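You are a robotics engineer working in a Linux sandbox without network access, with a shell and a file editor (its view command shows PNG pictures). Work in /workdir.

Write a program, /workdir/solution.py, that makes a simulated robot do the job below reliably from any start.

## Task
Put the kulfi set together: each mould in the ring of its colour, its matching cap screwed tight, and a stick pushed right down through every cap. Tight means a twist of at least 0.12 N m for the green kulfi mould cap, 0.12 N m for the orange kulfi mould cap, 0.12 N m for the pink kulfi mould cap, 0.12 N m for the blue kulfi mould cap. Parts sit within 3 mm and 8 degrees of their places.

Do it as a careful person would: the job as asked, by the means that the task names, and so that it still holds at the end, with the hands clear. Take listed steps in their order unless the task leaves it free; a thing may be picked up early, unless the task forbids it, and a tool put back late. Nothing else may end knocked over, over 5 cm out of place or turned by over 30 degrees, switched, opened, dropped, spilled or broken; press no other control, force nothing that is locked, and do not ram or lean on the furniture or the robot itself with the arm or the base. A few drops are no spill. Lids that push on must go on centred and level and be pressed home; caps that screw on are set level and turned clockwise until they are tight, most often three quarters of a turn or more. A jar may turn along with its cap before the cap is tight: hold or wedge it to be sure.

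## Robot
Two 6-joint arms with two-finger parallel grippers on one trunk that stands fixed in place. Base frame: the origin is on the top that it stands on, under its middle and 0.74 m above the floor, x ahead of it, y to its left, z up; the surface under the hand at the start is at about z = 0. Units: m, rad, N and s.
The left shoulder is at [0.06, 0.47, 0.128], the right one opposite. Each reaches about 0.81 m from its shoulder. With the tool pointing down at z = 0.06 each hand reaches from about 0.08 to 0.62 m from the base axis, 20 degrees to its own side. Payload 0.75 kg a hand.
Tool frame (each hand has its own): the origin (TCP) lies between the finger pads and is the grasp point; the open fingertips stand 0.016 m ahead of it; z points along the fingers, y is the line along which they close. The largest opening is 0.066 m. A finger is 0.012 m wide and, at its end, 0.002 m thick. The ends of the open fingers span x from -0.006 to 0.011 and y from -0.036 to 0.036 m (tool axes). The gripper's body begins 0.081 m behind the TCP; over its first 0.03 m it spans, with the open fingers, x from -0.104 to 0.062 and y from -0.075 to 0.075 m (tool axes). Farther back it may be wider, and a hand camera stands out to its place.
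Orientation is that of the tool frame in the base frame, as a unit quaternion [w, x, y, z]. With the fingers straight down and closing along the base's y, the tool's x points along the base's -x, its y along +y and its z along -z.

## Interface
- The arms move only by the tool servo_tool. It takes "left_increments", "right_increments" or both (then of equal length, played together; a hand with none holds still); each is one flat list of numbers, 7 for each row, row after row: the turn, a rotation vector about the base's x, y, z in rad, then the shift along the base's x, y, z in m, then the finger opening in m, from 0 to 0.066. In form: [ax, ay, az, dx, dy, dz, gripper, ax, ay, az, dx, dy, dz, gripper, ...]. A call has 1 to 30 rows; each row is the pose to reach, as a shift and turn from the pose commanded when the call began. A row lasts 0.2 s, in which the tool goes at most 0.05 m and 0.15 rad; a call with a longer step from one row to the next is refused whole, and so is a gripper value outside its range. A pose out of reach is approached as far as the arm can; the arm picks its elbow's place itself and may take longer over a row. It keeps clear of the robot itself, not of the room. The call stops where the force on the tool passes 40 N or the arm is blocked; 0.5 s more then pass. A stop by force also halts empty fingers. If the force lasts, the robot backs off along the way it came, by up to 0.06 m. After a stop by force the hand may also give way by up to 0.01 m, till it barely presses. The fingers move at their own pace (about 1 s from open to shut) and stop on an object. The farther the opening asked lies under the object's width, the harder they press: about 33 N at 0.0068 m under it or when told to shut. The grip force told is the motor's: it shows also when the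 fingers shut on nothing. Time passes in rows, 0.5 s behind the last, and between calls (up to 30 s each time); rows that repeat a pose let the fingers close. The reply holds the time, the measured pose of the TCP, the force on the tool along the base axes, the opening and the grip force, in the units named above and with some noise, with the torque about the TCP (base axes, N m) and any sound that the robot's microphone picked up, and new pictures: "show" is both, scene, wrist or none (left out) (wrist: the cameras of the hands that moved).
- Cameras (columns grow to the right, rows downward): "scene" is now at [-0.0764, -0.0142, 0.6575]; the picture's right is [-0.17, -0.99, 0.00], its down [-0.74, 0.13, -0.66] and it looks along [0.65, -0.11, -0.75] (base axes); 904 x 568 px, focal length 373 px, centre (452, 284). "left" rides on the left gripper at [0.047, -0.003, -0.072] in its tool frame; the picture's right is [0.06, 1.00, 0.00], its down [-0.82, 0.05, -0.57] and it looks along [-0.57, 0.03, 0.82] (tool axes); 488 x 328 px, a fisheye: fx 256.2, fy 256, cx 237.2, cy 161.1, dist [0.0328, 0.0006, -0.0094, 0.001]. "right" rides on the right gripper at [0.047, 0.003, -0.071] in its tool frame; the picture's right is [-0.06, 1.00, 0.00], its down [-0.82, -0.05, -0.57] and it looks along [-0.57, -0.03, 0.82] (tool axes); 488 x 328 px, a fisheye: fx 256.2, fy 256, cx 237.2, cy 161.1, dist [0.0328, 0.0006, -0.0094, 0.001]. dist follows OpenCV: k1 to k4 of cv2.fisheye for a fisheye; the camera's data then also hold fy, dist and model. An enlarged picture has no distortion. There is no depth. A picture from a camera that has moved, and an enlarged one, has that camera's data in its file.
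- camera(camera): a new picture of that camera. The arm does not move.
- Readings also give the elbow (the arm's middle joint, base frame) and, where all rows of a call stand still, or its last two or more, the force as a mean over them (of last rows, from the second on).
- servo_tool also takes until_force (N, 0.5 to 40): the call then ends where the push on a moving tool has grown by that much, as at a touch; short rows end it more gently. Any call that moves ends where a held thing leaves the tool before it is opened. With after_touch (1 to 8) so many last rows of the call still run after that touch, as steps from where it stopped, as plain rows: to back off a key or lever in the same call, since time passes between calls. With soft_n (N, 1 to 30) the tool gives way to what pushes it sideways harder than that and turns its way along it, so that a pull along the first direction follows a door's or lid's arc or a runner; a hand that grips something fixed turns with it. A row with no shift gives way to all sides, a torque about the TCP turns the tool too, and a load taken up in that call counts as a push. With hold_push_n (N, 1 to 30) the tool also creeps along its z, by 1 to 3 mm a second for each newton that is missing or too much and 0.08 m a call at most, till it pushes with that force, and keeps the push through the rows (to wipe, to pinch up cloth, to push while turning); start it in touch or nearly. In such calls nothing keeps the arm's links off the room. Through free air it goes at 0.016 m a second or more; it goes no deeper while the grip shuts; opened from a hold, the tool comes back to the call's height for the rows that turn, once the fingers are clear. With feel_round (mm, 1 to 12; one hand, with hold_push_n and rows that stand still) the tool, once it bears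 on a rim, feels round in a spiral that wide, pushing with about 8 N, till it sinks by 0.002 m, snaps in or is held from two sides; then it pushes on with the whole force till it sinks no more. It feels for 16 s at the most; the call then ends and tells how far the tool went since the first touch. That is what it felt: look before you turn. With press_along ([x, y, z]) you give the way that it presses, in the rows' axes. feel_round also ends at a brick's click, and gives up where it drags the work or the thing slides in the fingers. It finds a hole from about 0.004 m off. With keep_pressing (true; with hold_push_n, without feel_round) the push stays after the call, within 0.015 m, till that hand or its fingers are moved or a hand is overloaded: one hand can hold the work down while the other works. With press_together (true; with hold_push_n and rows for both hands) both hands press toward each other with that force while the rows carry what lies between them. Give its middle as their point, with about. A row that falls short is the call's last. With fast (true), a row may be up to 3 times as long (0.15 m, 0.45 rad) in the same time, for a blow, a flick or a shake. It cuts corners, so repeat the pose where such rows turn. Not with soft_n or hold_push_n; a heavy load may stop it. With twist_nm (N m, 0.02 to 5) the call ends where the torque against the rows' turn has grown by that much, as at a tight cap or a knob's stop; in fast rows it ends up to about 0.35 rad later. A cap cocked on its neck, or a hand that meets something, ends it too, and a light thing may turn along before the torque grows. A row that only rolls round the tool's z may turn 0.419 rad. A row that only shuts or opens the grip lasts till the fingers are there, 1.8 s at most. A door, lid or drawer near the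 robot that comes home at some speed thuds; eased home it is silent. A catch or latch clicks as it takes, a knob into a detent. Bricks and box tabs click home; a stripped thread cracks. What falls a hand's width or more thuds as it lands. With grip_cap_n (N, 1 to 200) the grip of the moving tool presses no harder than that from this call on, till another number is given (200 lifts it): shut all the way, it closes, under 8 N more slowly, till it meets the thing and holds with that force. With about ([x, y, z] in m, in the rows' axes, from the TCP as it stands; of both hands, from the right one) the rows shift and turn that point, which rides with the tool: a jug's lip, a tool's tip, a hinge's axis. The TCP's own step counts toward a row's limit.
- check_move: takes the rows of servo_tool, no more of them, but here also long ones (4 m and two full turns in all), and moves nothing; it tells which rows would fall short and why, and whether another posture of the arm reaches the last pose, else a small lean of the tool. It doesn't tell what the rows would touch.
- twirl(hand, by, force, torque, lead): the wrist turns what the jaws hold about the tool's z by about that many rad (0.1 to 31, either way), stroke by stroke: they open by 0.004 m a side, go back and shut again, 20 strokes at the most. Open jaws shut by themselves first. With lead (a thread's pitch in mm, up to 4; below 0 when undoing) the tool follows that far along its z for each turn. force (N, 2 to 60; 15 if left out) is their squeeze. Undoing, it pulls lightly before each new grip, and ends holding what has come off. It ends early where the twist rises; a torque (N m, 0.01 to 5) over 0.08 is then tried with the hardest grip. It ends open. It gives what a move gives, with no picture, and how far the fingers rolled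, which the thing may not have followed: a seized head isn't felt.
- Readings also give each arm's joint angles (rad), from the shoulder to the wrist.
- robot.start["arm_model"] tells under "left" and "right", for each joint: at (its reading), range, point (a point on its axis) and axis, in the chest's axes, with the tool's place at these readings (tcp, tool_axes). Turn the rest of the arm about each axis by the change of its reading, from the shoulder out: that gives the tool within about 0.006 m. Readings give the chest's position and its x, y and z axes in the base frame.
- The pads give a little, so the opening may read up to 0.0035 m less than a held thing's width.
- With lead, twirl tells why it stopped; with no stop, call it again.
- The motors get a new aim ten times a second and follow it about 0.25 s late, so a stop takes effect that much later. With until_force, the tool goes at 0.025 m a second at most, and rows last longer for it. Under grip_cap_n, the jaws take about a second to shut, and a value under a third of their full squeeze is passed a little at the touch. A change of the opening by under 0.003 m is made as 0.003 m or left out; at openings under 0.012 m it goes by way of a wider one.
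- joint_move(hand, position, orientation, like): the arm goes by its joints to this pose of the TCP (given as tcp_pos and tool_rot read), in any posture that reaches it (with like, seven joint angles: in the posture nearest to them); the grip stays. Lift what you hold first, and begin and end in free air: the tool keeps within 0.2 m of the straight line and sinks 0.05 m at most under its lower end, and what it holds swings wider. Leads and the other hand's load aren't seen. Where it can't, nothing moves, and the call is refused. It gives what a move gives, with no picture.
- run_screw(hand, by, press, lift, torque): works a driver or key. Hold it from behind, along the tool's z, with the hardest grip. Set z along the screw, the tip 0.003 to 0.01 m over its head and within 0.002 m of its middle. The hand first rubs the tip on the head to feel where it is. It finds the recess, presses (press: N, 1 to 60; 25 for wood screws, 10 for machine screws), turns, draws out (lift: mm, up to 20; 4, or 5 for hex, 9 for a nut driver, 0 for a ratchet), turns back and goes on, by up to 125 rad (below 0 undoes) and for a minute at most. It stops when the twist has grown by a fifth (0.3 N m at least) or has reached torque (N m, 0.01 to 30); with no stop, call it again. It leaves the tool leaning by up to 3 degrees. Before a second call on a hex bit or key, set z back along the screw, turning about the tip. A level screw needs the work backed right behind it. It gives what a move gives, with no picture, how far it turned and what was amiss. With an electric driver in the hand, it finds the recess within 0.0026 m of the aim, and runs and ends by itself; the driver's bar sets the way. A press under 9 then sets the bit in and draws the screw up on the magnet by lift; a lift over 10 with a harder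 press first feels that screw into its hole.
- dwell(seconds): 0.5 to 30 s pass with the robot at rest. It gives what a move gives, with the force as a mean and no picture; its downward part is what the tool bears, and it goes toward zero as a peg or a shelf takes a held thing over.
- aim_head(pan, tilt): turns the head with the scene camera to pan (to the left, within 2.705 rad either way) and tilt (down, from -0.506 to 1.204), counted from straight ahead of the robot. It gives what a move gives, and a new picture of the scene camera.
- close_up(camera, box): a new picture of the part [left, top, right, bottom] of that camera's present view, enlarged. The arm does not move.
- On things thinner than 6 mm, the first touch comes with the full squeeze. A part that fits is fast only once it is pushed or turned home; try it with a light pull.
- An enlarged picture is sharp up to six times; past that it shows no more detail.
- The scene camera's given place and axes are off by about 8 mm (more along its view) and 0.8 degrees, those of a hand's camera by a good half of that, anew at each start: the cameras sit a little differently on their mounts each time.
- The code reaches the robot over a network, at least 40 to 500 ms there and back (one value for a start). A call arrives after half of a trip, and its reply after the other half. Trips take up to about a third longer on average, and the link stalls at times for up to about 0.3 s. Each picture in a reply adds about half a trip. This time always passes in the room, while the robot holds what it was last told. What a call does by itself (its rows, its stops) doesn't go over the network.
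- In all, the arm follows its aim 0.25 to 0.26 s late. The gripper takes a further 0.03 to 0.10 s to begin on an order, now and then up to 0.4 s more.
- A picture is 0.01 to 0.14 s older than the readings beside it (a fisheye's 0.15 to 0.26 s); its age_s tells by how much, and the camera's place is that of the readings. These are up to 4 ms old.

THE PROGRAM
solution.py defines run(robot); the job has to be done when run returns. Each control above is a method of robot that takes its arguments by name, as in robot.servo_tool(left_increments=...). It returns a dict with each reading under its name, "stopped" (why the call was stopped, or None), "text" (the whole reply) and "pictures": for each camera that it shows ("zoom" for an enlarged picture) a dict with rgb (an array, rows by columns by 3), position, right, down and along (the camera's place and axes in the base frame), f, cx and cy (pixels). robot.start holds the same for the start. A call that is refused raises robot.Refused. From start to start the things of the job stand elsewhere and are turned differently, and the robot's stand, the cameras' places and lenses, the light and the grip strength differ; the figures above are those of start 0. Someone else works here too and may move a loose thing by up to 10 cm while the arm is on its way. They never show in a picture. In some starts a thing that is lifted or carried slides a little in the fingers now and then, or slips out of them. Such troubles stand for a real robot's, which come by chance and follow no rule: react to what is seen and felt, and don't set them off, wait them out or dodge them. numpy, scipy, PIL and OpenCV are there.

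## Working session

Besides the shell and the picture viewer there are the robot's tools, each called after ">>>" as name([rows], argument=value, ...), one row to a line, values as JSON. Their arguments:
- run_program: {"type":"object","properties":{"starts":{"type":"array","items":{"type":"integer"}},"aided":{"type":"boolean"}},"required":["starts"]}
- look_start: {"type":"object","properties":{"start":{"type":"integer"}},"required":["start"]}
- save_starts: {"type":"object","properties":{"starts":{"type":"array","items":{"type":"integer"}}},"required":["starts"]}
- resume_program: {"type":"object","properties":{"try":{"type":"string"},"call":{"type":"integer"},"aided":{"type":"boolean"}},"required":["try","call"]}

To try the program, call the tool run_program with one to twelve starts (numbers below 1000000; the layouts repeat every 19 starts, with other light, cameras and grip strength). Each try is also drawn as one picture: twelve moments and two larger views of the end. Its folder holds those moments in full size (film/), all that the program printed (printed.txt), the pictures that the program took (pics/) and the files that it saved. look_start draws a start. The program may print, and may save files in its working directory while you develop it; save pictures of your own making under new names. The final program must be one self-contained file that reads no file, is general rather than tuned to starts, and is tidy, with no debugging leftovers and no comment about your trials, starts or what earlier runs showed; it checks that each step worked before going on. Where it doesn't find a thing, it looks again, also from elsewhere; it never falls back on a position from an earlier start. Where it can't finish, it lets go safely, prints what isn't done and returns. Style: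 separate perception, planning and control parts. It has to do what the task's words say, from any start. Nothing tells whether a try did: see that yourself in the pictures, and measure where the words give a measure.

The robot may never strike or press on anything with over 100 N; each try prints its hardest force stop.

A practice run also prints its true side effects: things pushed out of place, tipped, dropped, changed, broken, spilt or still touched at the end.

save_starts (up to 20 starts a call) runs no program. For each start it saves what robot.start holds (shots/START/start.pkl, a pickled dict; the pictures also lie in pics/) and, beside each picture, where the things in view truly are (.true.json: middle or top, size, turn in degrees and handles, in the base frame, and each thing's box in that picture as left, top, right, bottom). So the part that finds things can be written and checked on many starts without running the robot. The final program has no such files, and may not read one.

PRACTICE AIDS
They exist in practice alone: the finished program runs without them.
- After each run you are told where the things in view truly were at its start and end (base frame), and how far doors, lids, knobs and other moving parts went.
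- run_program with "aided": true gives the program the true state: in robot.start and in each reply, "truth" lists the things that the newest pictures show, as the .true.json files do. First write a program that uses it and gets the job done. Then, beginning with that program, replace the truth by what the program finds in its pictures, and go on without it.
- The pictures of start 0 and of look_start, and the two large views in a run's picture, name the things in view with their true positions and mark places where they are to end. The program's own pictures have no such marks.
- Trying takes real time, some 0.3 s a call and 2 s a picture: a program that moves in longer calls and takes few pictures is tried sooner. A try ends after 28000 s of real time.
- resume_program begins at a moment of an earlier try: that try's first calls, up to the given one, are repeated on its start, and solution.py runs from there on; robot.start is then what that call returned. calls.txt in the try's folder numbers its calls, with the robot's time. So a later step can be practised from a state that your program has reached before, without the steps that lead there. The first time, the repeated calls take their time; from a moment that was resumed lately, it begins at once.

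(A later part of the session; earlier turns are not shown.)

```bash
cd /workdir && cat src/35* src/40* src/50*
```

```text
class Sighting:
    """The stand as one camera saw it; `joints` are the readings of that camera's arm."""

    def __init__(self, camera, view, fit, joints=None):
        self.camera, self.joints, self.stand = camera, joints, view.pose.inverse() @ fit.pose
        covariance = np.linalg.inv(fit.information + np.eye(6) * 100) + np.diag(np.repeat([0.0003, 0.002], 3) ** 2)
        self.weight = np.linalg.inv(np.linalg.cholesky(covariance))


def calibrate(sightings, stand, scene_camera, hands):
    """Joint offsets and camera mounts that make all sightings agree on one level stand.

    `hands` gives for each arm its kinematics, its camera's stated mount and the rays (in the
    camera's axes) to its fingertips. Returns the stand, the correction of the scene camera
    and, for each arm, its joint offsets and its camera's mount.
    """
    def unpack(x):
        arms = {name: (x[9 + 12 * i:15 + 12 * i], mount.nudged(x[15 + 12 * i:21 + 12 * i]))
                for i, (name, (_, mount, _)) in enumerate(hands.items())}
        return stand.nudged(np.r_[x[:2], 0, 0, 0, x[2]]), Pose().nudged(x[3:9]), arms

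    def residuals(x):
        level_stand, scene_mount, arms = unpack(x)
        out = [x / usual]
        for seen in sightings:
            if seen.camera == "scene":
                eye = scene_camera @ scene_mount
            else:
                offsets, mount = arms[seen.camera]
                eye = hands[seen.camera][0].pose(seen.joints + offsets) @ mount
            out.append(seen.weight @ level_stand.step_to(eye @ seen.stand))
        for name, (_, _, rays) in hands.items():
            out.append(np.cross(arms[name][1].inverse() @ FINGER_CORNERS, rays).ravel() / 0.0003)
        return np.concatenate(out)

    joint_usual = [0.02, 0.008, 0.008, 0.05, 0.025, 0.04]
    usual = np.r_[0.1, 0.1, 0.3, [0.008] * 3, [0.01] * 3, np.tile(joint_usual + [0.005] * 3 + [0.005] * 3, len(hands))]
    rough = least_squares(residuals, 0 * usual, x_scale=usual)
    return unpack(least_squares(residuals, rough.x, x_scale=usual, loss="cauchy", f_scale=3).x)


# ======================================================================================
# Planning: the arms and the room
# ======================================================================================

OPEN = 0.066
SHOULDER = np.eye(6)[1]
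FINGERTIP = 0.016
FINGER_CORNERS = np.array([[0.0075, -0.0336, FINGERTIP], [0.0075, 0.0336, FINGERTIP]])


class Kinematics:
    """One arm's waist, shoulder, elbow, forearm roll, wrist pitch and wrist roll."""

    UPPER_ARM, CROOK, FOREARM, HAND = math.hypot(0.0595, 0.3), math.atan2(0.0595, 0.3), 0.3, 0.2
    LOW = np.array([-2.9, -1.7, 0.48, -2.8, 0.2, -2.86])
    HIGH = np.array([2.9, 1.17, 2.95, 2.8, 2.08, 2.86])

    def __init__(self, side):
        self.side, self.shoulder = side, np.array([0.06, 0.47 * side, 0.128])

    def links(self, q):
        """The elbow, the wrist and the pose of the tool."""
        elbow = self.shoulder + yawed(q[0], q[1] + self.CROOK)[:, 2] * self.UPPER_ARM
        forearm = yawed(q[0], q[1] + q[2])
        wrist = elbow + forearm[:, 2] * self.FOREARM
        R = forearm @ yawed(*q[3:])
        return elbow, wrist, Pose(wrist + R[:, 2] * self.HAND, R)

    def pose(self, q):
        return self.links(q)[2]

    def joints(self, pose):
        wrist = pose.p - pose.axis * self.HAND - self.shoulder
        a, b = self.UPPER_ARM, self.FOREARM
        bend = math.acos(np.clip((wrist @ wrist - a * a - b * b) / (2 * a * b), -1, 1))
        waist = math.atan2(wrist[1], wrist[0])
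        upper = angle(wrist, UP) - math.atan2(b * math.sin(bend), a + b * math.cos(bend))
        M = yawed(waist, upper + bend).T @ pose.R
        return np.array([waist, upper - self.CROOK, bend + self.CROOK, math.atan2(M[1, 2], M[0, 2]),
                         angle(M[:, 2], UP), math.atan2(M[2, 1], -M[2, 0])])

    def solve(self, pose):
        """The joints for a pose, or None if it isn't comfortably within reach."""
        q = self.joints(pose)
        return q if np.all((q >= self.LOW) & (q <= self.HIGH)) else None

    def distance(self, point):
        return length((point - self.shoulder) * LEVEL)

    def outward(self, point):
        return unit((point - self.shoulder) * LEVEL)

    def facing(self, point, lean=0.0, roll=0.0):
        """The tool at a point, pointing down and leaning away from the shoulder."""
        heading = self.outward(point)
        return Pose(point, yawed(math.atan2(heading[1], heading[0]), math.pi - lean, roll))

    def leaned(self, pose, pivot):
        """The pose, leaned outward about a point no more than it takes to reach it."""
        sideways = np.cross(self.outward(pivot), UP)
        for lean in np.radians(np.arange(0, 40, 0.5)):
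            R = turn(sideways * lean)
            tilted = Pose(pivot + R @ (pose.p - pivot), R @ pose.R)
            q = self.joints(tilted)
            if q[2] >= self.LOW[2] and q[4] <= self.HIGH[4]:
                return tilted
        raise Setback("a place is out of reach")

    def jacobian(self, q, point):
        """How a point that rides with the tool moves with each joint."""
        return np.stack([(self.pose(q + 1e-5 * d) @ point - self.pose(q) @ point) / 1e-5 for d in np.eye(6)], 1)

    def rest(self):
        return self.joints(self.facing(np.array([0.29, 0.43 * self.side, 0.3]), 0.2))


# Bodies are rows of balls: x, y, z and radius.
HAND_BODY = np.array([(x, y, -0.094, 0.02) for x in (-0.016, 0.016) for y in (-0.058, -0.03, 0, 0.03, 0.058)]
                     + [(0.047, 0, -0.082, 0.019), (-0.06, 0, -0.115, 0.025), (-0.092, 0, -0.112, 0.03),
                        (-0.095, 0, -0.135, 0.03), (0, 0, -0.135, 0.042), (0, 0, -0.19, 0.04)])


def finger_balls(opening):
    return np.array([(0.0025 + sx * (0.004 + 0.13 * s), sy * (opening / 2 + 0.002 + 0.25 * s),
                      FINGERTIP - 0.003 - s, 0.003 + 0.25 * s)
                     for s in (0, 0.008, 0.018, 0.03, 0.045, 0.062) for sx in (-1, 1) for sy in (-1, 1)])


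def solid_balls(solid):
    return np.array([(0, 0, h0 + (h1 - h0) * f, r0 + (r1 - r0) * f) for r0, h0, r1, h1 in solid
                     for f in np.linspace(0, 1, 2 + int((h1 - h0) / 0.015))])


def placed(pose, balls):
    return np.c_[pose @ balls[:, :3], balls[:, 3]]


def hand_balls(opening, load=None):
    """The hand in tool axes; `load` is a Thing whose pose is given in those axes."""
    carried = [placed(load.pose, solid_balls(load.solid))] if load else []
    return np.concatenate([HAND_BODY, finger_balls(opening)] + carried)


def lowest(balls):
    return (balls[:, 2] - balls[:, 3]).min()


def arm_balls(kinematics, q, hand):
    elbow, wrist, tool = kinematics.links(q)
    return np.concatenate([placed(tool, hand), np.c_[np.linspace(wrist, elbow, 6)[1:], np.full(5, 0.04)]])


def separation(a, b):
    return (np.linalg.norm(a[:, None, :3] - b[None, :, :3], axis=-1) - a[:, None, 3] - b[None, :, 3]).min()


class Obstacles:
    """Boxes with rounded upright edges, each as (pose, half sizes, rounding)."""

    def __init__(self, shapes):
        self.p = np.array([pose.p for pose, _, _ in shapes])
        self.R = np.array([pose.R for pose, _, _ in shapes])
        self.half = np.array([half for _, half, _ in shapes])[:, None]
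        self.rounding = np.array([rounding for _, _, rounding in shapes])[:, None]

    def clearance(self, balls):
        out = np.abs((balls[None, :, :3] - self.p[:, None]) @ self.R) - self.half
        aside = np.linalg.norm(np.maximum(out[..., :2], 0), axis=-1) - self.rounding
        apart = np.hypot(np.maximum(aside, 0), np.maximum(out[..., 2], 0))
        return (apart + np.minimum(np.maximum(aside, out[..., 2]), 0) - balls[:, 3]).min()


def pillar(pose, radius, bottom, top):
    return pose @ Pose(UP * (bottom + top) / 2), (0, 0, (top - bottom) / 2), radius


class World:
    """What is known of the table: the stand, the leaflet, the stick block and the parts.

    `fitted` holds the parts that were put into the set, by kind and ring; `done` names those
    of them that were checked to be home.
    """

    def __init__(self):
        self.stand = self.origin = self.leaflet = self.block = None
        self.loose, self.fitted, self.done = [], {}, set()

    def ring(self, colour):
        return self.stand @ ring_offset(colour)

    def home(self, kind, colour):
        """The pose of a part in the finished set."""
        return Pose(self.ring(colour) + UP * (HOME_HEIGHT[kind] - STAND_TOP))

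    def move_stand(self, pose):
        """Note where the stand is now; what is fitted in it has gone along."""
        if not self.origin or length(pose.p - self.stand.p) > 0.05:
            self.origin = pose
        for thing in self.fitted.values():
            thing.pose = pose @ self.stand.inverse() @ thing.pose
        self.stand = pose

    def add(self, thing):
        """Note a loose part, unless it is known already. If it was thought to be in the set, it isn't."""
        alike = [other for other in self.loose if other.serves(thing.kind, thing.colour)]
        places = [place for place, other in self.fitted.items() if other.serves(thing.kind, thing.colour)]
        if any(thing.kind != "stick" or length(other.middle - thing.middle) < 0.02 for other in alike):
            return
        if len(alike) + len(places) == (len(COLOURS) if thing.kind == "stick" else 1):
            doubted = [colour for kind, colour in places if (kind, colour) not in self.done]
            if not doubted:
                return
            for kind in KINDS[KINDS.index(thing.kind):]:
                self.fitted.pop((kind, doubted[0]), None)
                self.done.discard((kind, doubted[0]))
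        self.loose.append(thing)

    def without(self, thing):
        rest = copy.copy(self)
        rest.loose = [other for other in self.loose if other is not thing]
        return rest

    def obstacles(self, without=(), stand=True, table=False, balls=()):
        shapes = [pillar(Pose(), 0.055, 0, 0.06), pillar(Pose(-X * 0.01), 0.035, 0, 0.7),
                  (Pose([0.3, 0.75, 0.5]), (1, 0.1, 1), 0)]
        shapes += [pillar(Pose(ball[:3]), ball[3], -ball[3], ball[3]) for ball in balls]
        for side in (-1, 1):
            base = Pose([0.06, 0.47 * side, 0])
            shapes += [pillar(base, 0.11, 0, 0.015), pillar(base, 0.075, 0, 0.17)]
        if table:
            shapes.append((Pose(-UP), (2, 2, 1), 0))
        if stand and self.stand:
            shapes += [(self.stand + -UP * STAND_TOP / 2, (0.167, 0.042, STAND_TOP / 2), 0),
                       (self.stand + -UP * (STAND_TOP - 0.003), (0.176, 0.056, 0.003), 0)]
        if self.leaflet:
            slope = np.array([LEAFLET_FOOT, 0, LEAFLET_HEIGHT])
            for way in (0, math.pi):
                face = self.leaflet @ Pose(R=yawed(way)) @ along(slope / 2 - X * LEAFLET_FOOT, slope)
                shapes.append((face, (0.015, LEAFLET_WIDTH / 2 + 0.005, length(slope) / 2), 0))
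        if self.block:
            shapes.append((self.block + UP * 0.018, (0.077, 0.027, 0.018), 0))
        for thing in [*self.loose, *self.fitted.values()]:
            if thing not in without:
                shapes += [pillar(thing.pose, max(r0, r1), h0, h1) for r0, h0, r1, h1 in thing.solid]
        return Obstacles(shapes)


def plan_route(kinematics, obstacles, start, goal, hand):
    """Joint waypoints from start to goal that rise over whatever is in the way."""
    ends = [(kinematics.pose(q).p, obstacles.clearance(arm_balls(kinematics, q, hand))) for q in (start, goal)]

    def slack(q):
        here = kinematics.pose(q).p
        needed = min([0.04] + [clear - 0.004 + 0.25 * length(here - end) for end, clear in ends])
        return obstacles.clearance(arm_balls(kinematics, q, hand)) - needed

    def raised(q, height):
        tool = kinematics.pose(q)
        rise = max(height - lowest(placed(tool, hand)), 0)
        return q - SHOULDER * min(rise / kinematics.distance(tool.p), 0.7)

    best = (-np.inf, None)
    for height in (0, 0.16, 0.2, 0.25, 0.31, 0.37):
        corners = [start, raised(start, height), raised(goal, height), goal]
        worst = min(slack(q) for a, b in zip(corners, corners[1:])
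                    for q in np.linspace(a, b, 2 + int(np.abs(b - a) @ [20, 20, 12, 8, 8, 5])))
        best = max(best, (worst, corners[1:]), key=lambda entry: entry[0])
        if worst >= 0:
            break
    return best[1]



# ======================================================================================
# Planning: where to look, grasp, hand over and put down
# ======================================================================================

# The fingers' opening before the grasp and on the part, their squeeze, how far off the hand
# first looks at the part, and how far above its home it has to be to pass into it.
Handling = namedtuple("Handling", "opening width force standoff entry")
HANDLING = {"mould": Handling(OPEN, 0.043, 18, 0.095, 0.07), "cap": Handling(OPEN, 0.051, 18, 0.07, 0.02),
            "stick": Handling(0.026, 0.005, 40, 0.055, 0.125)}
LIFT, SCREWING_REACH, ROLL_LIMIT = 0.045, 0.558, 2.8
STICK_TIP_IN_SIGHT = (-0.036, 0.044)
MEETING = np.array([0.24, 0, 0.32])
Reach = namedtuple("Reach", "cost tool")


def plan_calibration(kinematics, world):
    """Joint poses, varied in lean and roll, from which the hand's camera sees the rings."""
    rings = sorted((world.ring(c) for c in COLOURS), key=kinematics.distance)
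    target, obstacles, poses = (rings[0] + 2 * rings[1]) / 3, world.obstacles(), []
    for roll, least_lean in ((-2.7, 0), (-1.4, 0.7), (0, 0), (1.4, 0.5), (2.7, 0.3)):
        for lean, distance in itertools.product(np.arange(least_lean, 1.2, 0.1), (0.13, 0.16, 0.19, 0.22)):
            q = kinematics.solve(kinematics.facing(target, lean, roll) @ Pose([0.01, 0, -distance]))
            if q is not None and obstacles.clearance(arm_balls(kinematics, q, hand_balls(OPEN))) > 0.04:
                poses.append(q)
                break
    return poses


def plan_look(kinematics, point, roll, sight):
    """The least leaning pose of the tool that has a point at `sight` in its axes."""
    for lean in np.radians(np.arange(0, 70, 2)):
        tool = kinematics.facing(point, lean, roll) @ Pose(-np.array(sight))
        if kinematics.solve(tool) is not None:
            return tool
    raise Setback("a place is too far off to look at")


def grasp_height(kind, from_top):
    otherwise, at_top = {"mould": (0.057, 0.087), "cap": (0.006, 0.0085), "stick": (0.0725, 0.125)}[kind]
    return at_top if from_top else otherwise


def held(thing, lean):
    """The part as it sits in the hand (tool axes); at lean 0 the tool points straight at its top."""
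    from_top = math.cos(lean) > 0.6
    depth = {"mould": 0, "cap": 0.011, "stick": 0.008 if from_top else 0.014}[thing.kind]
    pad = Pose([0.001 if thing.kind == "cap" else 0.0025, 0, depth], yawed(0, math.pi + lean))
    return thing.at(pad @ Pose(-UP * grasp_height(thing.kind, from_top)))


def held_from_top(load):
    return load.pose.axis[2] < -0.6


def backed(tool, distance):
    return tool + -distance * tool.axis


def aligned(tool, load, pose):
    """The tool, turned and shifted as little as it takes to have the held part at a pose."""
    R = swing(tool.R @ load.pose.axis, pose.axis) @ tool.R
    return Pose(pose.p - R @ load.pose.p, R)


def tool_poses(pose, load, count):
    """Poses of the tool, all round the part's axis, that have the held part at this pose."""
    upright = along(pose.p, pose.axis)
    return [upright @ Pose(R=yawed(spin)) @ load.pose.inverse() for spin in np.arange(count) * 2 * math.pi / count]


def strain(q):
    """How awkward a posture is."""
    near_limit = np.maximum(0.15 - np.minimum(q - Kinematics.LOW, Kinematics.HIGH - q), 0)
    return 0.15 * abs(q[5]) + 0.6 * abs(q[3]) + 6 * near_limit.sum()


def plan_reach(kinematics, obstacles, pose, load, rise):
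    """The best Reach for having a held part at a pose, or None.

    The hand also has to be able to back off from there, and to rise by so much.
    """
    handling, best = HANDLING[load.kind], None
    hand = hand_balls(handling.opening)
    for tool in tool_poses(pose, load, 36):
        joints = [kinematics.solve(tool)]
        if joints[0] is None or lowest(placed(tool, hand)) < -0.002 or lowest(placed(tool, HAND_BODY)) < 0.012:
            continue
        joints += [kinematics.solve(backed(tool, handling.standoff)), kinematics.solve(tool + UP * rise)]
        if all(q is not None and abs(q[5] - joints[0][5]) < 1 for q in joints):
            clear = min(obstacles.clearance(arm_balls(kinematics, q, hand)) for q in joints)
            cost = max(strain(q) for q in joints) + 100 * max(0.025 - clear, 0)
            if clear > 0.006 and (best is None or cost < best.cost):
                best = Reach(cost, tool)
    return best


def plan_fitting(kinematics, world, load, colour):
    """The best Reach for putting a held part into the set at a ring, or None."""
    home, slant = world.home(load.kind, colour), angle(load.pose.axis, -UP)
    if load.kind == "cap":
        possible = slant < 0.1 and kinematics.distance(home.p) < SCREWING_REACH + 0.008
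        return Reach(10 * kinematics.distance(home.p), kinematics.facing(home.p)) if possible else None
    if slant > 0.85 or (load.kind == "stick" and not STICK_TIP_IN_SIGHT[0] < load.pose.p[0] < STICK_TIP_IN_SIGHT[1]):
        return None
    there = [thing for (_, ring), thing in world.fitted.items() if ring == colour]
    reach = plan_reach(kinematics, world.obstacles(there), home, load, HANDLING[load.kind].entry + 0.005)
    return reach and Reach(reach.cost + 4 * slant, reach.tool)


def plan_taking(kinematics, world, thing, colour):
    """The cost of the best way for a hand to hold a part so as to fit it, and that hold; or None."""
    options = []
    for lean in np.radians([0, 10, -10, 20, -20, 30, -30]):
        reach = plan_fitting(kinematics, world, held(thing, lean), colour)
        if reach:
            options.append((reach.cost, held(thing, lean)))
    return min(options, key=lambda option: option[0], default=None)


def grasps(kinematics, world, thing):
    """The ways for a hand to take a resting part: (Reach, hold), least leaning first."""
    obstacles = world.obstacles([thing])
    square = math.pi / 2 * round(angle(thing.pose.axis, UP) / (math.pi / 2))
    most = 21 if thing.kind == "stick" and thing.lying else 46
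    for lean in np.radians([a for a in (0, 10, -10, 20, -20, 30, -30, 45, -45) if abs(a) < most]):
        for way in (1, -1) if thing.lying else (1,):
            load = held(thing, way * (square + lean))
            reach = plan_reach(kinematics, obstacles, thing.pose, load, LIFT)
            if reach:
                yield Reach(reach.cost + 3 * abs(lean), reach.tool), load


Pick = namedtuple("Pick", "cost arm tool load")


def plan_pick(arms, world, thing, colour):
    """The best Pick from which a part gets to its ring, at once or by a handover; or None."""
    picks = []
    for arm, other in (arms, arms[::-1]):
        taking = None if thing.pose.axis[2] > 0.6 else plan_taking(other.kinematics, world, thing, colour)
        for reach, load in grasps(arm.kinematics, world, thing):
            if held_from_top(load):
                fitting = plan_fitting(arm.kinematics, world, load, colour)
                picks += [Pick(reach.cost + fitting.cost, arm, reach.tool, load)] if fitting else []
            elif taking:
                picks.append(Pick(reach.cost + taking[0] + 3, arm, reach.tool, load))
    return min(picks, key=lambda pick: pick.cost, default=None)


def free_spots(world, thing):
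    """Clear places on the table between the arms, the roomiest and most central first."""
    obstacles, spots = world.obstacles([thing]), []
    for x, y in itertools.product(np.arange(0.06, 0.45, 0.02), np.arange(-0.26, 0.27, 0.02)):
        room = obstacles.clearance(np.array([[x, y, 0.03, 0.026], [x, y, 0.11, 0.05]]))
        if room > 0.015:
            spots.append((abs(y) + 0.3 * x - 3 * min(room, 0.06), np.array([x, y, 0])))
    return [spot for _, spot in sorted(spots, key=lambda entry: entry[0])]


def plan_relay(arms, arm, world, thing, loads, colour):
    """A hold, and the pose in which to put the part down, so that it gets on to its ring; or None."""
    obstacles, best = world.obstacles([thing]), (np.inf, None)
    for tried, spot in enumerate(free_spots(world, thing)[:50]):
        options = ((plan_reach(arm.kinematics, obstacles, rest + spot, load, LIFT), load, rest + spot) for load in loads
                   for rest in resting_poses(thing.kind)[:4] if abs(rest.axis[2] + load.pose.axis[2]) < 0.45)
        reach, load, rest = next((option for option in options if option[0]), (None,) * 3)
        onward = reach and plan_pick(arms, world.without(thing), thing.at(rest), colour)
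        if onward:
            cost = reach.cost + onward.cost + 2 * (load is not loads[0]) + 0.1 * tried
            best = min(best, (cost, (load, rest)), key=lambda entry: entry[0])
        if best[1] and tried >= 4:
            break
    return best[1]


def plan_relay_pick(arms, world, thing, colour):
    """A Pick from which a part gets to its ring by being put down on the way, or None."""
    for arm in sorted(arms, key=lambda arm: arm.kinematics.distance(thing.middle)):
        ways = sorted(grasps(arm.kinematics, world, thing), key=lambda way: way[0].cost)
        plan = ways and plan_relay(arms, arm, world, thing, [load for _, load in ways], colour)
        if plan:
            return next(Pick(reach.cost, arm, reach.tool, load) for reach, load in ways if load is plan[0])
    return None


def plan_letting_go(kinematics, world, hand):
    """A pose of the tool that has the hand and its load just above a clear place, or None."""
    obstacles = world.obstacles()
    for spot, lean in itertools.product(free_spots(world, None), (0.5, 0)):
        tool = kinematics.facing(spot, lean)
        tool = tool + UP * (0.015 - lowest(placed(tool, hand)))
        joints = [kinematics.solve(pose) for pose in (tool, tool + UP * LIFT, backed(tool, 0.1))]
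        if all(q is not None and obstacles.clearance(arm_balls(kinematics, q, hand)) > 0.01 for q in joints):
            return tool
    return None


def plan_search(kinematics, world):
    """Joint poses from which the hand's camera sees what the head may not: behind the stand first."""
    obstacles = world.obstacles(table=True)
    behind = world.stand.p * LEVEL + X * 0.08 + Y * 0.1 * kinematics.side
    for x, y in (behind[:2] * [1, kinematics.side], (0.55, 0.3), (0.45, 0.5), (0.25, 0.25), (0.1, 0.15)):
        for lean in np.arange(0, 1, 0.1):
            q = kinematics.solve(kinematics.facing(np.array([x, y * kinematics.side, 0]), lean) @ Pose([0.1, 0, -0.27]))
            if q is not None and obstacles.clearance(arm_balls(kinematics, q, hand_balls(OPEN))) > 0.04:
                yield q
                break


def plan_drag(arms, world):
    """A ring and a pull on it that bring all rings within reach for screwing; or None.

    The stand stays close to where it was found and clear of the other things.
    """
    offsets = np.array([ring_offset(colour) for colour in COLOURS])
    outline = np.array([(x, y, -0.04, 0.012) for x in np.linspace(-0.17, 0.17, 18) for y in (-0.05, 0.05)])

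    def excess(stand):
        return max(min(arm.kinematics.distance(ring) for arm in arms) for ring in stand @ offsets) - SCREWING_REACH

    if excess(world.stand) < 0.004:
        return None
    around, best = world.obstacles(world.fitted.values(), stand=False), (20 * excess(world.stand), None)
    empty = [colour for colour in COLOURS if ("mould", colour) not in world.fitted]
    for colour, heading in itertools.product(empty, np.radians(np.arange(0, 360, 10))):
        stand, step = world.stand, yawed(heading)[:, 0] * 0.004
        for count in range(1, 20):
            lever = stand.R @ ring_offset(colour)
            spin = np.cross(lever, step) / (STAND_GYRATION ** 2 + lever @ lever)
            stand = stand.nudged(np.r_[step - np.cross(spin, lever), spin])
            moved = world.origin.step_to(stand)
            if length(moved[:3]) > 0.04 or abs(moved[5]) > 0.38 or around.clearance(placed(stand, outline)) < 0.002:
                break
            cost = 20 * max(excess(stand) + 0.004, 0) + length(moved[:3]) + 0.1 * abs(moved[5])
            best = min(best, (cost, (colour, step * count)), key=lambda entry: entry[0])
    return best[1]


def plan_handover(giver, taker, world, given, taken):
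    """Poses of the two tools at which one hand can take a part from the other, or None."""
    obstacles, handling, best = world.obstacles(table=True), HANDLING[given.kind], (np.inf, None)

    def postures(kinematics, pose, load, opening):
        for tool in tool_poses(pose, load, 24):
            near, far = kinematics.solve(tool), kinematics.solve(backed(tool, handling.standoff))
            if near is not None and far is not None and np.abs(near - far).max() < 0.8 and min(near[4], far[4]) > 0.35:
                balls = arm_balls(kinematics, near, hand_balls(opening))
                if obstacles.clearance(balls) > 0.03:
                    yield strain(near), tool, balls

    for tilt in np.radians([0, 20, -20, 45, -45]):
        axis = Y * taker.side * math.cos(tilt) + UP * math.sin(tilt)
        pose = along(MEETING - axis * BULK[given.kind], axis)
        for gives, takes in itertools.product(postures(giver, pose, given, handling.opening),
                                              list(postures(taker, pose, taken, handling.opening))):
            apart = separation(gives[2], takes[2])
            cost = gives[0] + takes[0] + 200 * max(0.035 - apart, 0)
            if apart > 0.008 and cost < best[0]:
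                best = cost, (gives[1], takes[1])
    return best[1]
```

```bash
cd /workdir && cat src/60*; cat dev/hook.py dev/f2.py dev/cx.py dev/util.py dev/w.py
```

```text
# ======================================================================================
# Control: the arms and the cameras
# ======================================================================================


class Stopped(Setback):
    """A move ended early; the message is the robot's reason."""


class Arm:
    """One arm, driven in joint space with its calibration and its friction allowed for.

    The motors' aim has to lead the joints by their sag plus their friction in the direction of
    motion. So the aim is kept track of, and the lead that each way takes is learnt while moving.
    """

    SAG = np.array([0, -0.011, -0.011, 0, -0.002, 0])
    FRICTION = np.array([0.004, 0.011, 0.013, 0.004, 0.0035, 0.006])
    STIFFNESS = np.array([43, 220, 165, 10, 37, 10])

    def __init__(self, rig, name):
        self.rig, self.name = rig, name
        self.kinematics = Kinematics(1 if name == "left" else -1)
        self.signs = np.array([-1, 1, 1, -1, 1, -1]) if name == "left" else np.ones(6)
        self.offsets, self.friction = np.zeros(6), {1: self.FRICTION.copy(), -1: self.FRICTION.copy()}
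        start = rig.reply
        model = start["arm_model"][name]
        tool = Pose(np.add(model["tcp"], start["chest position"]), squared_up(model["tool_axes"]))
        self.mount = tool.inverse() @ stated_pose(start["pictures"][name])
        self.opening, self.load = OPEN, None
        self.take_readings(start)
        self.aim = self.kinematics.joints(self.reading) + self.SAG

    def take_readings(self, reply):
        self.encoders = np.delete(reply[self.name + "_joint angles"], 2) * self.signs
        self.reading = Pose(reply[self.name + "_tcp_pos"], self.kinematics.pose(self.encoders).R)
        self.gap = reply[self.name + "_finger_gap"]
        self.force = np.array(reply[self.name + "_force"])
        self.torque = np.array(reply[self.name + "_wrist_torque"])

    @property
    def pose(self):
        """Where the tool truly is."""
        fk = self.kinematics.pose
        return fk(self.encoders + self.offsets) @ fk(self.encoders).inverse() @ self.reading

    @property
    def joints(self):
        return self.encoders + self.offsets

    @property
    def balls(self):
        return hand_balls(self.gap, self.load)

    @property
    def carried(self):
        """The held part where it is in the room."""
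        return self.load.at(self.pose @ self.load.pose)

    def grips(self, thing):
        return self.opening == 0 and abs(self.gap - HANDLING[thing.kind].width) < min(0.006, 0.7 * HANDLING[thing.kind].width)

    def aim_along(self, aims, pace=1.0, **options):
        """Send the motors' aim through these joint readings, at a share of full speed."""
        fk, rows, last = self.kinematics.pose, [], self.aim
        for aim in aims:
            probes = [fk(q) for q in np.linspace(last, aim, 9)]
            steps = np.array([a.step_to(b) for a, b in zip(probes, probes[1:])]).reshape(-1, 2, 3)
            count = 8 * (np.linalg.norm(steps, axis=2) / (0.042, 0.135)).max() / pace
            rows += list(np.linspace(last, aim, 2 + int(count))[1:])
            last = aim
        for first in range(0, len(rows), 30):
            origin, flat = fk(self.aim), []
            for self.aim in rows[first:first + 30]:
                step = origin.step_to(fk(self.aim))
                flat += [*step[3:], *step[:3], self.opening]
            reply = self.rig.call("servo_tool", **{self.name + "_increments": [float(v) for v in flat]}, **options)
            if reply["stopped"] or "out of reach" in reply["text"]:
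                self.aim = self.kinematics.joints(self.reading)
                raise Stopped(reply["stopped"] or f"the {self.name} arm fell short")

    def glide(self, waypoints, pace=1.0, most=1.2):
        """Move through joint waypoints; the lead is at most so many times the friction."""
        start = last = self.joints
        lead, aims = self.aim + self.offsets - last, []
        for q in waypoints:
            way = np.sign(q - last) * (np.abs(q - last) > 0.0008)
            friction = np.where(way > 0, self.friction[1], self.friction[-1])
            kept = np.clip(way * (lead - self.SAG), 0.8 * friction, most * friction)
            lead, last = np.where(way == 0, lead, self.SAG + way * kept), q
            aims.append(q - self.offsets + lead)
        self.aim_along(aims, pace)
        lag = np.clip(way * (self.aim + self.offsets - self.joints - self.SAG), 0.3 * self.FRICTION, 2.2 * self.FRICTION)
        for sign, friction in self.friction.items():
            friction += 0.5 * (lag - friction) * (way == sign) * (sign * (self.joints - start) > 0.005)

    def fix_aim(self):
        """Name the motors' aim outright, since shifts and stops let it drift (in free air only)."""
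        aim = self.kinematics.pose(self.aim)
        x, y, z, w = Rotation.from_matrix(aim.R).as_quat()
        self.rig.call("joint_move", hand=self.name, position=aim.p.tolist(), orientation=[w, x, y, z],
                      like=np.insert(self.aim * self.signs, 2, 0).tolist())

    def travel(self, goal, obstacles):
        """Go to a joint goal over the obstacles, slowing down at the end."""
        *corners, before, _ = [self.joints] + plan_route(self.kinematics, obstacles, self.joints, goal, self.balls)
        if np.allclose(before, goal):
            before = corners.pop()
        reach = max(np.abs(goal - before).max(), 0.12)
        self.glide(corners[1:] + [before] + [goal + (before - goal) * left / reach for left in (0.1, 0.04, 0.01, 0)])
        self.fix_aim()

    def line(self, goal, step=0.012):
        """Move the tool along a straight line."""
        start = self.pose
        way = start.step_to(goal)
        count = 2 + int(max(length(way[:3]) / step, length(way[3:]) / 0.08))
        shares = np.r_[np.arange(1, count) / count, 1 - 0.3 / count, 1]
        self.glide([self.kinematics.joints(start.nudged(way * share)) for share in shares])

    def settle(self, goal, tolerance=0.0015, tries=4):
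        for _ in range(tries):
            error = self.pose.step_to(goal)
            if length(error[:3]) < tolerance and length(error[3:]) < 8 * tolerance:
                break
            self.glide([self.kinematics.joints(goal)], most=2.5)
        return length(self.pose.p - goal.p)

    def nudge(self, lead, pace=1.0):
        """Aim so far ahead of where the joints are; those without a lead are held by their friction."""
        self.aim_along([self.encoders + self.SAG + lead], pace)

    def trim(self, point, target, tolerance=0.0008, tries=10):
        """Bring a point that rides with the tool over a target, by the wrist alone."""
        boost = np.zeros(2)
        for _ in range(tries):
            error, before = (target - self.pose @ point)[:2], self.joints
            if length(error) < tolerance:
                break
            step = np.clip(np.linalg.solve(self.kinematics.jacobian(before, point)[:2, 3:5], error), -0.03, 0.03)
            way = np.sign(step) * (np.abs(step) > 0.0015)
            self.nudge(np.r_[0, 0, 0, step + way * (0.002 + boost), 0])
            boost = (boost + 0.0015) * (way * (self.joints - before)[3:5] < 0.001) * np.abs(way)
        return length((target - self.pose @ point)[:2])

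    def sink(self, distance):
        """Lower (or raise) the tool by the shoulder alone, which keeps it from straying sideways."""
        way = 1 if distance > 0 else -1
        self.nudge(SHOULDER * (distance / self.kinematics.distance(self.pose.p) + way * self.friction[way][1]))

    def press(self, force):
        """Press straight down on what the tool touches, till the force reads about so much."""
        lever, push = self.kinematics.jacobian(self.joints, np.zeros(3))[2], 0.6 * force
        for _ in range(3):
            self.nudge(SHOULDER * self.friction[1] * (force > 0) - push * lever / self.STIFFNESS, 0.3)
            if force < 20 or abs(self.force[2] - force) < 2:
                break
            push += np.clip(0.8 * (force - self.force[2]), -6, 6)

    def retreat(self, shift):
        """Move away by a shift, leaning where that is out of reach otherwise."""
        goal = self.pose + shift
        self.line(goal if self.kinematics.solve(goal) is not None else self.kinematics.leaned(goal, goal.p))

    def roll(self, to, pace=1.0, **options):
        self.aim_along([np.r_[self.aim[:5], to - self.offsets[5]]], pace, **options)

    def grip(self, opening, force=None):
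        if opening != self.opening or force:
            self.opening = opening
            self.aim_along([self.aim] * 2, **({"grip_cap_n": force} if force else {}))


class Rig:
    """The robot's two arms and three cameras."""

    def __init__(self, robot):
        self.robot, self.reply = robot, robot.start
        self.arms = {name: Arm(self, name) for name in ("left", "right")}
        self.lenses = dict(robot.start["pictures"])
        self.casts = {name: colour_cast(picture) for name, picture in self.lenses.items()}
        self.scene_mount, self.head = Pose(), None

    def call(self, name, **arguments):
        try:
            reply = getattr(self.robot, name)(**arguments)
        except self.robot.Refused as refusal:
            raise Setback(f"{name} was refused: {refusal}") from None
        if "left_tcp_pos" in reply:
            for arm in self.arms.values():
                arm.take_readings(reply)
        return reply

    def other(self, arm):
        return self.arms["left" if arm.name == "right" else "right"]

    def aim_head(self, pan, tilt):
        if (pan, tilt) != self.head:
            self.head, self.lenses["scene"] = (pan, tilt), self.call("aim_head", pan=pan, tilt=tilt)["pictures"]["scene"]

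    def camera_pose(self, camera):
        if camera == "scene":
            return stated_pose(self.lenses[camera]) @ self.scene_mount
        return self.arms[camera].pose @ self.arms[camera].mount

    def look(self, camera, points=None):
        """A new view; with points, one that is enlarged to just take them in."""
        if camera != "scene":
            self.call("dwell", seconds=0.5)
        if points is None:
            picture = self.call("camera", camera=camera)["pictures"][camera]
        else:
            box = View(self.lenses[camera], self.camera_pose(camera)).box_around(points)
            picture = self.call("close_up", camera=camera, box=box)["pictures"]["zoom"]
        return View(picture, self.camera_pose(camera), self.casts[camera])


# ---- dev instrumentation (not part of the final program) ----
import pickle, time
np.set_printoptions(suppress=True,linewidth=220,precision=4)
LOG=[]; TRUTH={}
_call=Rig.call
def _logged(self,name,**k):
    r=_call(self,name,**k)
    LOG.append((name,k,{a:b for a,b in r.items() if a!='pictures'},list(r.get('pictures',{})),{n:a.aim.copy() for n,a in self.arms.items()}))
    for t in r.get('truth') or []:
        if t['name']!='kulfi stick': TRUTH[t['name']]=t
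    if r.get('truth'): TRUTH['sticks']=[t for t in r['truth'] if t['name']=='kulfi stick']
    extra=[l for l in r['text'].split('\n') if not l.startswith(('time_s','left_','right_','chest','head pan','left joints','right joints')) and 'times; it has' not in l]
    if extra and extra!=['taken'] and name!='check_move': print('   #',len(LOG),name,extra)
    return r
Rig.call=_logged
def mm(v): return (np.asarray(v)*1e3).round(1)
def deg(v): return np.degrees(v).round(1)
def say(*a): print(f'#{len(LOG)}',*a)
def tname(t): return f'{t.colour} kulfi mould'+(' cap' if t.kind=='cap' else '')
def tmid(t): return t.pose@(UP*{"mould":0.051,"cap":0.0102,"stick":0.0725}[t.kind])
def terr(t):
    if t.kind=='stick': T=min(TRUTH.get('sticks',[]),key=lambda s:length(s['centre']-tmid(t)),default=None)
    else: T=TRUTH.get(tname(t))
    return T and (mm(tmid(t)-T['centre']).tolist(),'tilt',float(deg(angle(t.pose.axis,UP*np.sign(t.pose.axis[2])))),T['tilt'])
def save(): pickle.dump(LOG,open('log.pkl','wb'))

# checkpoints for resume_program
class _P(pickle.Pickler):
    def persistent_id(self,o):
        if isinstance(o,type) and globals().get(o.__name__) is o: return o.__name__
        if o is ROBOT[0]: return 'ROBOT'
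class _U(pickle.Unpickler):
    def persistent_load(self,n): return ROBOT[0] if n=='ROBOT' else globals()[n]
ROBOT=[None]
def checkpoint(j,name):
    ROBOT[0]=j.rig.robot; j.rig.reply=None; j.ncalls=len(LOG)
    _P(open(f'ck_{name}.pkl','wb')).dump((j,TRUTH)); say('checkpoint',name)
def restore(robot,path):
    ROBOT[0]=robot; j,T=_U(open(path,'rb')).load(); TRUTH.update(T); LOG.extend([None]*j.ncalls)
    for a in j.arms: a.__dict__.setdefault('friction',{1:a.FRICTION.copy(),-1:a.FRICTION.copy()})
    return j
def lead_est(a):
    K=a.kinematics; q=K.joints(a.reading); P=K.pose(q)
    J=np.stack([P.step_to(K.pose(q+1e-5*d))/1e-5 for d in np.eye(6)],1)
    return a.SAG-J.T@np.r_[a.force,a.torque]/a.STIFFNESS
def lead(a): return a.aim-a.kinematics.joints(a.reading)
def _wrap(cls,name,after):
    f=getattr(cls,name)
    def g(self,*a,**k):
        r=f(self,*a,**k); after(self,r,*a,**k); return r
    setattr(cls,name,g)
def lean_of(load): a=load.pose.axis; return round(math.degrees(math.atan2(-a[0],-a[2])),1),round(math.degrees(a[1]),1)
def padpt(load): return mm(load.pose@(UP*grasp_height(load.kind,held_from_top(load))))
_confirm=confirm
def confirm(views,thing,loose,gate,pivot=None,axes=np.eye(3)):
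    r=_confirm(views,thing,loose,gate,pivot,axes)
    seen,sup=refit(views,thing,loose,gate,pivot,axes); v=views[0]; sil=v.silhouette(seen.solid,seen.pose)>0
    sh=np.count_nonzero(sil&(v.mask(thing.colour)>0))/max(1,np.count_nonzero(sil&~hidden(v,thing.colour)))
    say('  see',thing,'OK' if r else 'NO','moved',mm(seen.middle-thing.middle),'turn',deg(angle(seen.pose.axis,thing.pose.axis)),'sup %.2f share %.2f'%(sup,sh),'err',terr(seen) if TRUTH else '')
    return r
_wrap(Job,'check_load',lambda j,r,a,*x:say('  in hand',a.name,a.load,'pad',padpt(a.load),'lean',lean_of(a.load),'gap',a.gap))
_wrap(Job,'grasp',lambda j,r,a,*x:say('grasped',a.name,a.load,'pad',padpt(a.load),'lean',lean_of(a.load),'gap',a.gap,'q',a.joints.round(2),'lead',mm(lead(a)),'est',mm(lead_est(a))))
_wrap(Job,'release',lambda j,r,a:say('released',a.name,r,mm(r.middle),'lead',mm(lead(a)),'est',mm(lead_est(a))))
_wrap(Job,'sight_home',lambda j,r,v,k,c:say('  ring',c,'shift',mm(r.p-j.world.home(k,c).p)))
_fo=find_opening
def find_opening(view,guess,radius):
    r=_fo(view,guess,radius); say('  opening',None if r is None else (mm(r),mm(r-guess))); return r
exec(open('/workdir/dev/w.py').read())
for s in map(int,sys.argv[1:]):
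    w=world_of(s); t0=time.time(); out=[]
    o=w.origin=w.stand
    for _ in range(3):
        dr=plan_drag(ARMS,w)
        if not dr: break
        st=w.stand; step=dr[1]/10
        for i in range(10):
            lever=st.R@ring_offset(dr[0]); spin=np.cross(lever,step)/(STAND_GYRATION**2+lever@lever); st=st.nudged(np.r_[step-np.cross(spin,lever),spin])
        w.move_stand(st); out.append(f'drag {dr[0]} {dr[1][:2].round(3)} moved {o.step_to(st)[[0,1,5]].round(3)}')
    out.append(str([round(min(a.kinematics.distance(w.ring(c)) for a in ARMS),3) for c in COLOURS]))
    for kind in ('mould','cap','stick'):
        for c in COLOURS:
            if kind=='stick':
                ps=[(plan_pick(ARMS,w,t,c),t) for t in w.loose if t.kind=='stick']; ps=[x for x in ps if x[0]]
                if not ps: out.append('STICKFAIL'); continue
                p,t=min(ps,key=lambda x:x[0].cost)
            else:
                t=next(x for x in w.loose if x.kind==kind and x.colour==c); p=plan_pick(ARMS,w,t,c) if os.environ.get('ALL') else None
                if not os.environ.get('ALL'): w.loose.remove(t); t.pose=w.home(kind,c); w.fitted[kind,c]=t; continue
            d=f'{c[0]}{kind[0]}:'
            if not p:
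                for a in sorted(ARMS,key=lambda a:a.kinematics.distance(t.middle)):
                    r=plan_relay(ARMS,a,w,t,[l for _,l in grasps(a.kinematics,w,t)],c)
                    if r: break
                if not r: out.append(d+'FAIL'); continue
                t.pose=r[1]; d+=f'relay{a.name[0]}{lean(r[0])}({t.pose.p[0]:.2f},{t.pose.p[1]:.2f})'; p=plan_pick(ARMS,w,t,c)
            d+=f'{p.arm.name[0].upper()}{lean(p.load)}'
            if not held_from_top(p.load):
                o=ARMS[1-ARMS.index(p.arm)]; l=plan_taking(o.kinematics,w,t,c)[1]; h=plan_handover(p.arm.kinematics,o.kinematics,w,p.load,l)
                d+=f'>{lean(l)}'+('' if h else 'NOHAND')
            out.append(d+f'[{p.cost:.1f}]'); w.loose.remove(t); t.pose=w.home(kind,c); w.fitted[kind,c]=t
    print(s,*out,round(time.time()-t0),flush=True)
def tr(j,c):
    j.rig.call('camera',camera='scene')
    m,k=TRUTH[f'{c} kulfi mould'],TRUTH[f'{c} kulfi mould cap']
    return f"cap {k['centre']} yaw {k['yaw']} tilt {k['tilt']} mould {m['centre']} yaw {m['yaw']} tilt {m['tilt']} rel {(k['yaw']-m['yaw']+180)%360-180}"
def st(a): return f"z {a.pose.p[2]*1e3:.1f} xy {mm(a.pose.p[:2])} q6 {a.joints[5]:.2f} F {a.force} T {a.torque} gap {a.gap} lead {mm(lead(a))}"
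def roll(a,to,force,sink=0,pace=1):
    A=a.bearing(force); A[5]=a.aim[5]; B=A.copy(); B[5]=to; B[1]+=sink/a.kinematics.distance(a.pose.p)
    a.aim_along([A,B],pace)
def unload(a):
    A=a.joints-a.offsets+a.SAG; a.aim_along([A])
import json, pickle, glob, os, sys, re
from PIL import Image
np.set_printoptions(suppress=True,linewidth=200,precision=4)
def load(path):
    path=re.sub(r'\.(png|json)$','',path)
    d=json.load(open(path+'.json')); d['rgb']=np.array(Image.open(path+'.png').convert('RGB')); return d
def q2R(q): return Rotation.from_quat([q[1],q[2],q[3],q[0]]).as_matrix()
def truth0(s):
    T={}
    for c in ('scene','left','right'):
        for t in json.load(open(f'/workdir/shots/{s%19}/pics/000_{c}.true.json'))['things']:
            if t['name']=='kulfi stick': T.setdefault('sticks',set()).add(tuple(t['centre']))
            else: T[t['name']]=t
    return T
def overlay(view,items,edges=(),zoom=1):
    im=np.ascontiguousarray(np.clip(view.rgb*255,0,255).astype(np.uint8))
    im=cv2.resize(im,None,fx=zoom,fy=zoom,interpolation=cv2.INTER_CUBIC)
    for solid,pose in items:
        m=np.zeros(im.shape[:2],np.uint8)
        for piece in solid:
            px=(np.clip(view.project(pose@rim_points([piece],60)),-2000,3000)+0.5)*zoom-0.5
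            cv2.fillConvexPoly(m,cv2.convexHull(np.int32(px*8)),1,shift=3)
        cv2.drawContours(im,cv2.findContours(m,cv2.RETR_LIST,cv2.CHAIN_APPROX_NONE)[0],-1,(255,255,0),1)
    for c in edges:
        px=np.int32((view.project(view.pose.p+view.edges(c)[0])+0.5)*zoom); px=px[(px>=0).all(1)&(px<im.shape[1::-1]).all(1)]
        im[px[:,1],px[:,0]]=(0,255,255)
    return im
def sheet(ims,cols,out='/workdir/v/a.png',scale=1):
    h=max(i.shape[0] for i in ims); w=max(i.shape[1] for i in ims); rows=-(-len(ims)//cols)
    W=np.zeros((h*rows,w*cols,3),np.uint8)
    for k,i in enumerate(ims): W[k//cols*h:k//cols*h+i.shape[0],k%cols*w:k%cols*w+i.shape[1]]=i
    if scale!=1: W=cv2.resize(W,None,fx=scale,fy=scale,interpolation=cv2.INTER_AREA)
    Image.fromarray(W).save(out)
import time
for f in sorted(__import__('glob').glob('/workdir/src/*.py'))+['/workdir/dev/util.py']: exec(open(f).read())
class FakeArm:
    def __init__(s,n): s.name=n; s.kinematics=Kinematics(1 if n=='left' else -1)
ARMS=[FakeArm('left'),FakeArm('right')]
def world_of(s):
    T=truth0(s); w=World(); st=T['kulfi stand']; w.stand=Pose([*st['centre'][:2],0.068],yawed(math.radians(st['yaw'])))
    if 'leaflet' in T: w.leaflet=Pose([*T['leaflet']['centre'][:2],0],yawed(math.radians(T['leaflet']['yaw']+90)))
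    else: w.leaflet=Pose([st['centre'][0]+0.22,st['centre'][1],0])
    for c in COLOURS:
        w.loose.append(Thing('mould',c,resting_poses('mould')[0]+np.r_[T[f'{c} kulfi mould']['centre'][:2],0]))
        w.loose.append(Thing('cap',c,Pose(np.r_[T[f'{c} kulfi mould cap']['centre'][:2],0])))
    feet=np.array([np.r_[p[:2],0] for p in T['sticks']])
    for f in feet: w.loose.append(Thing('stick','wood',Pose(f+UP*0.006)))
    row=np.linalg.svd(feet-feet.mean(0))[2][0]; w.block=Pose(feet.mean(0),yawed(math.atan2(row[1],row[0])))
    return w
def lean(load): a=load.pose.axis; return round(math.degrees(math.atan2(-a[0],-a[2])))
```

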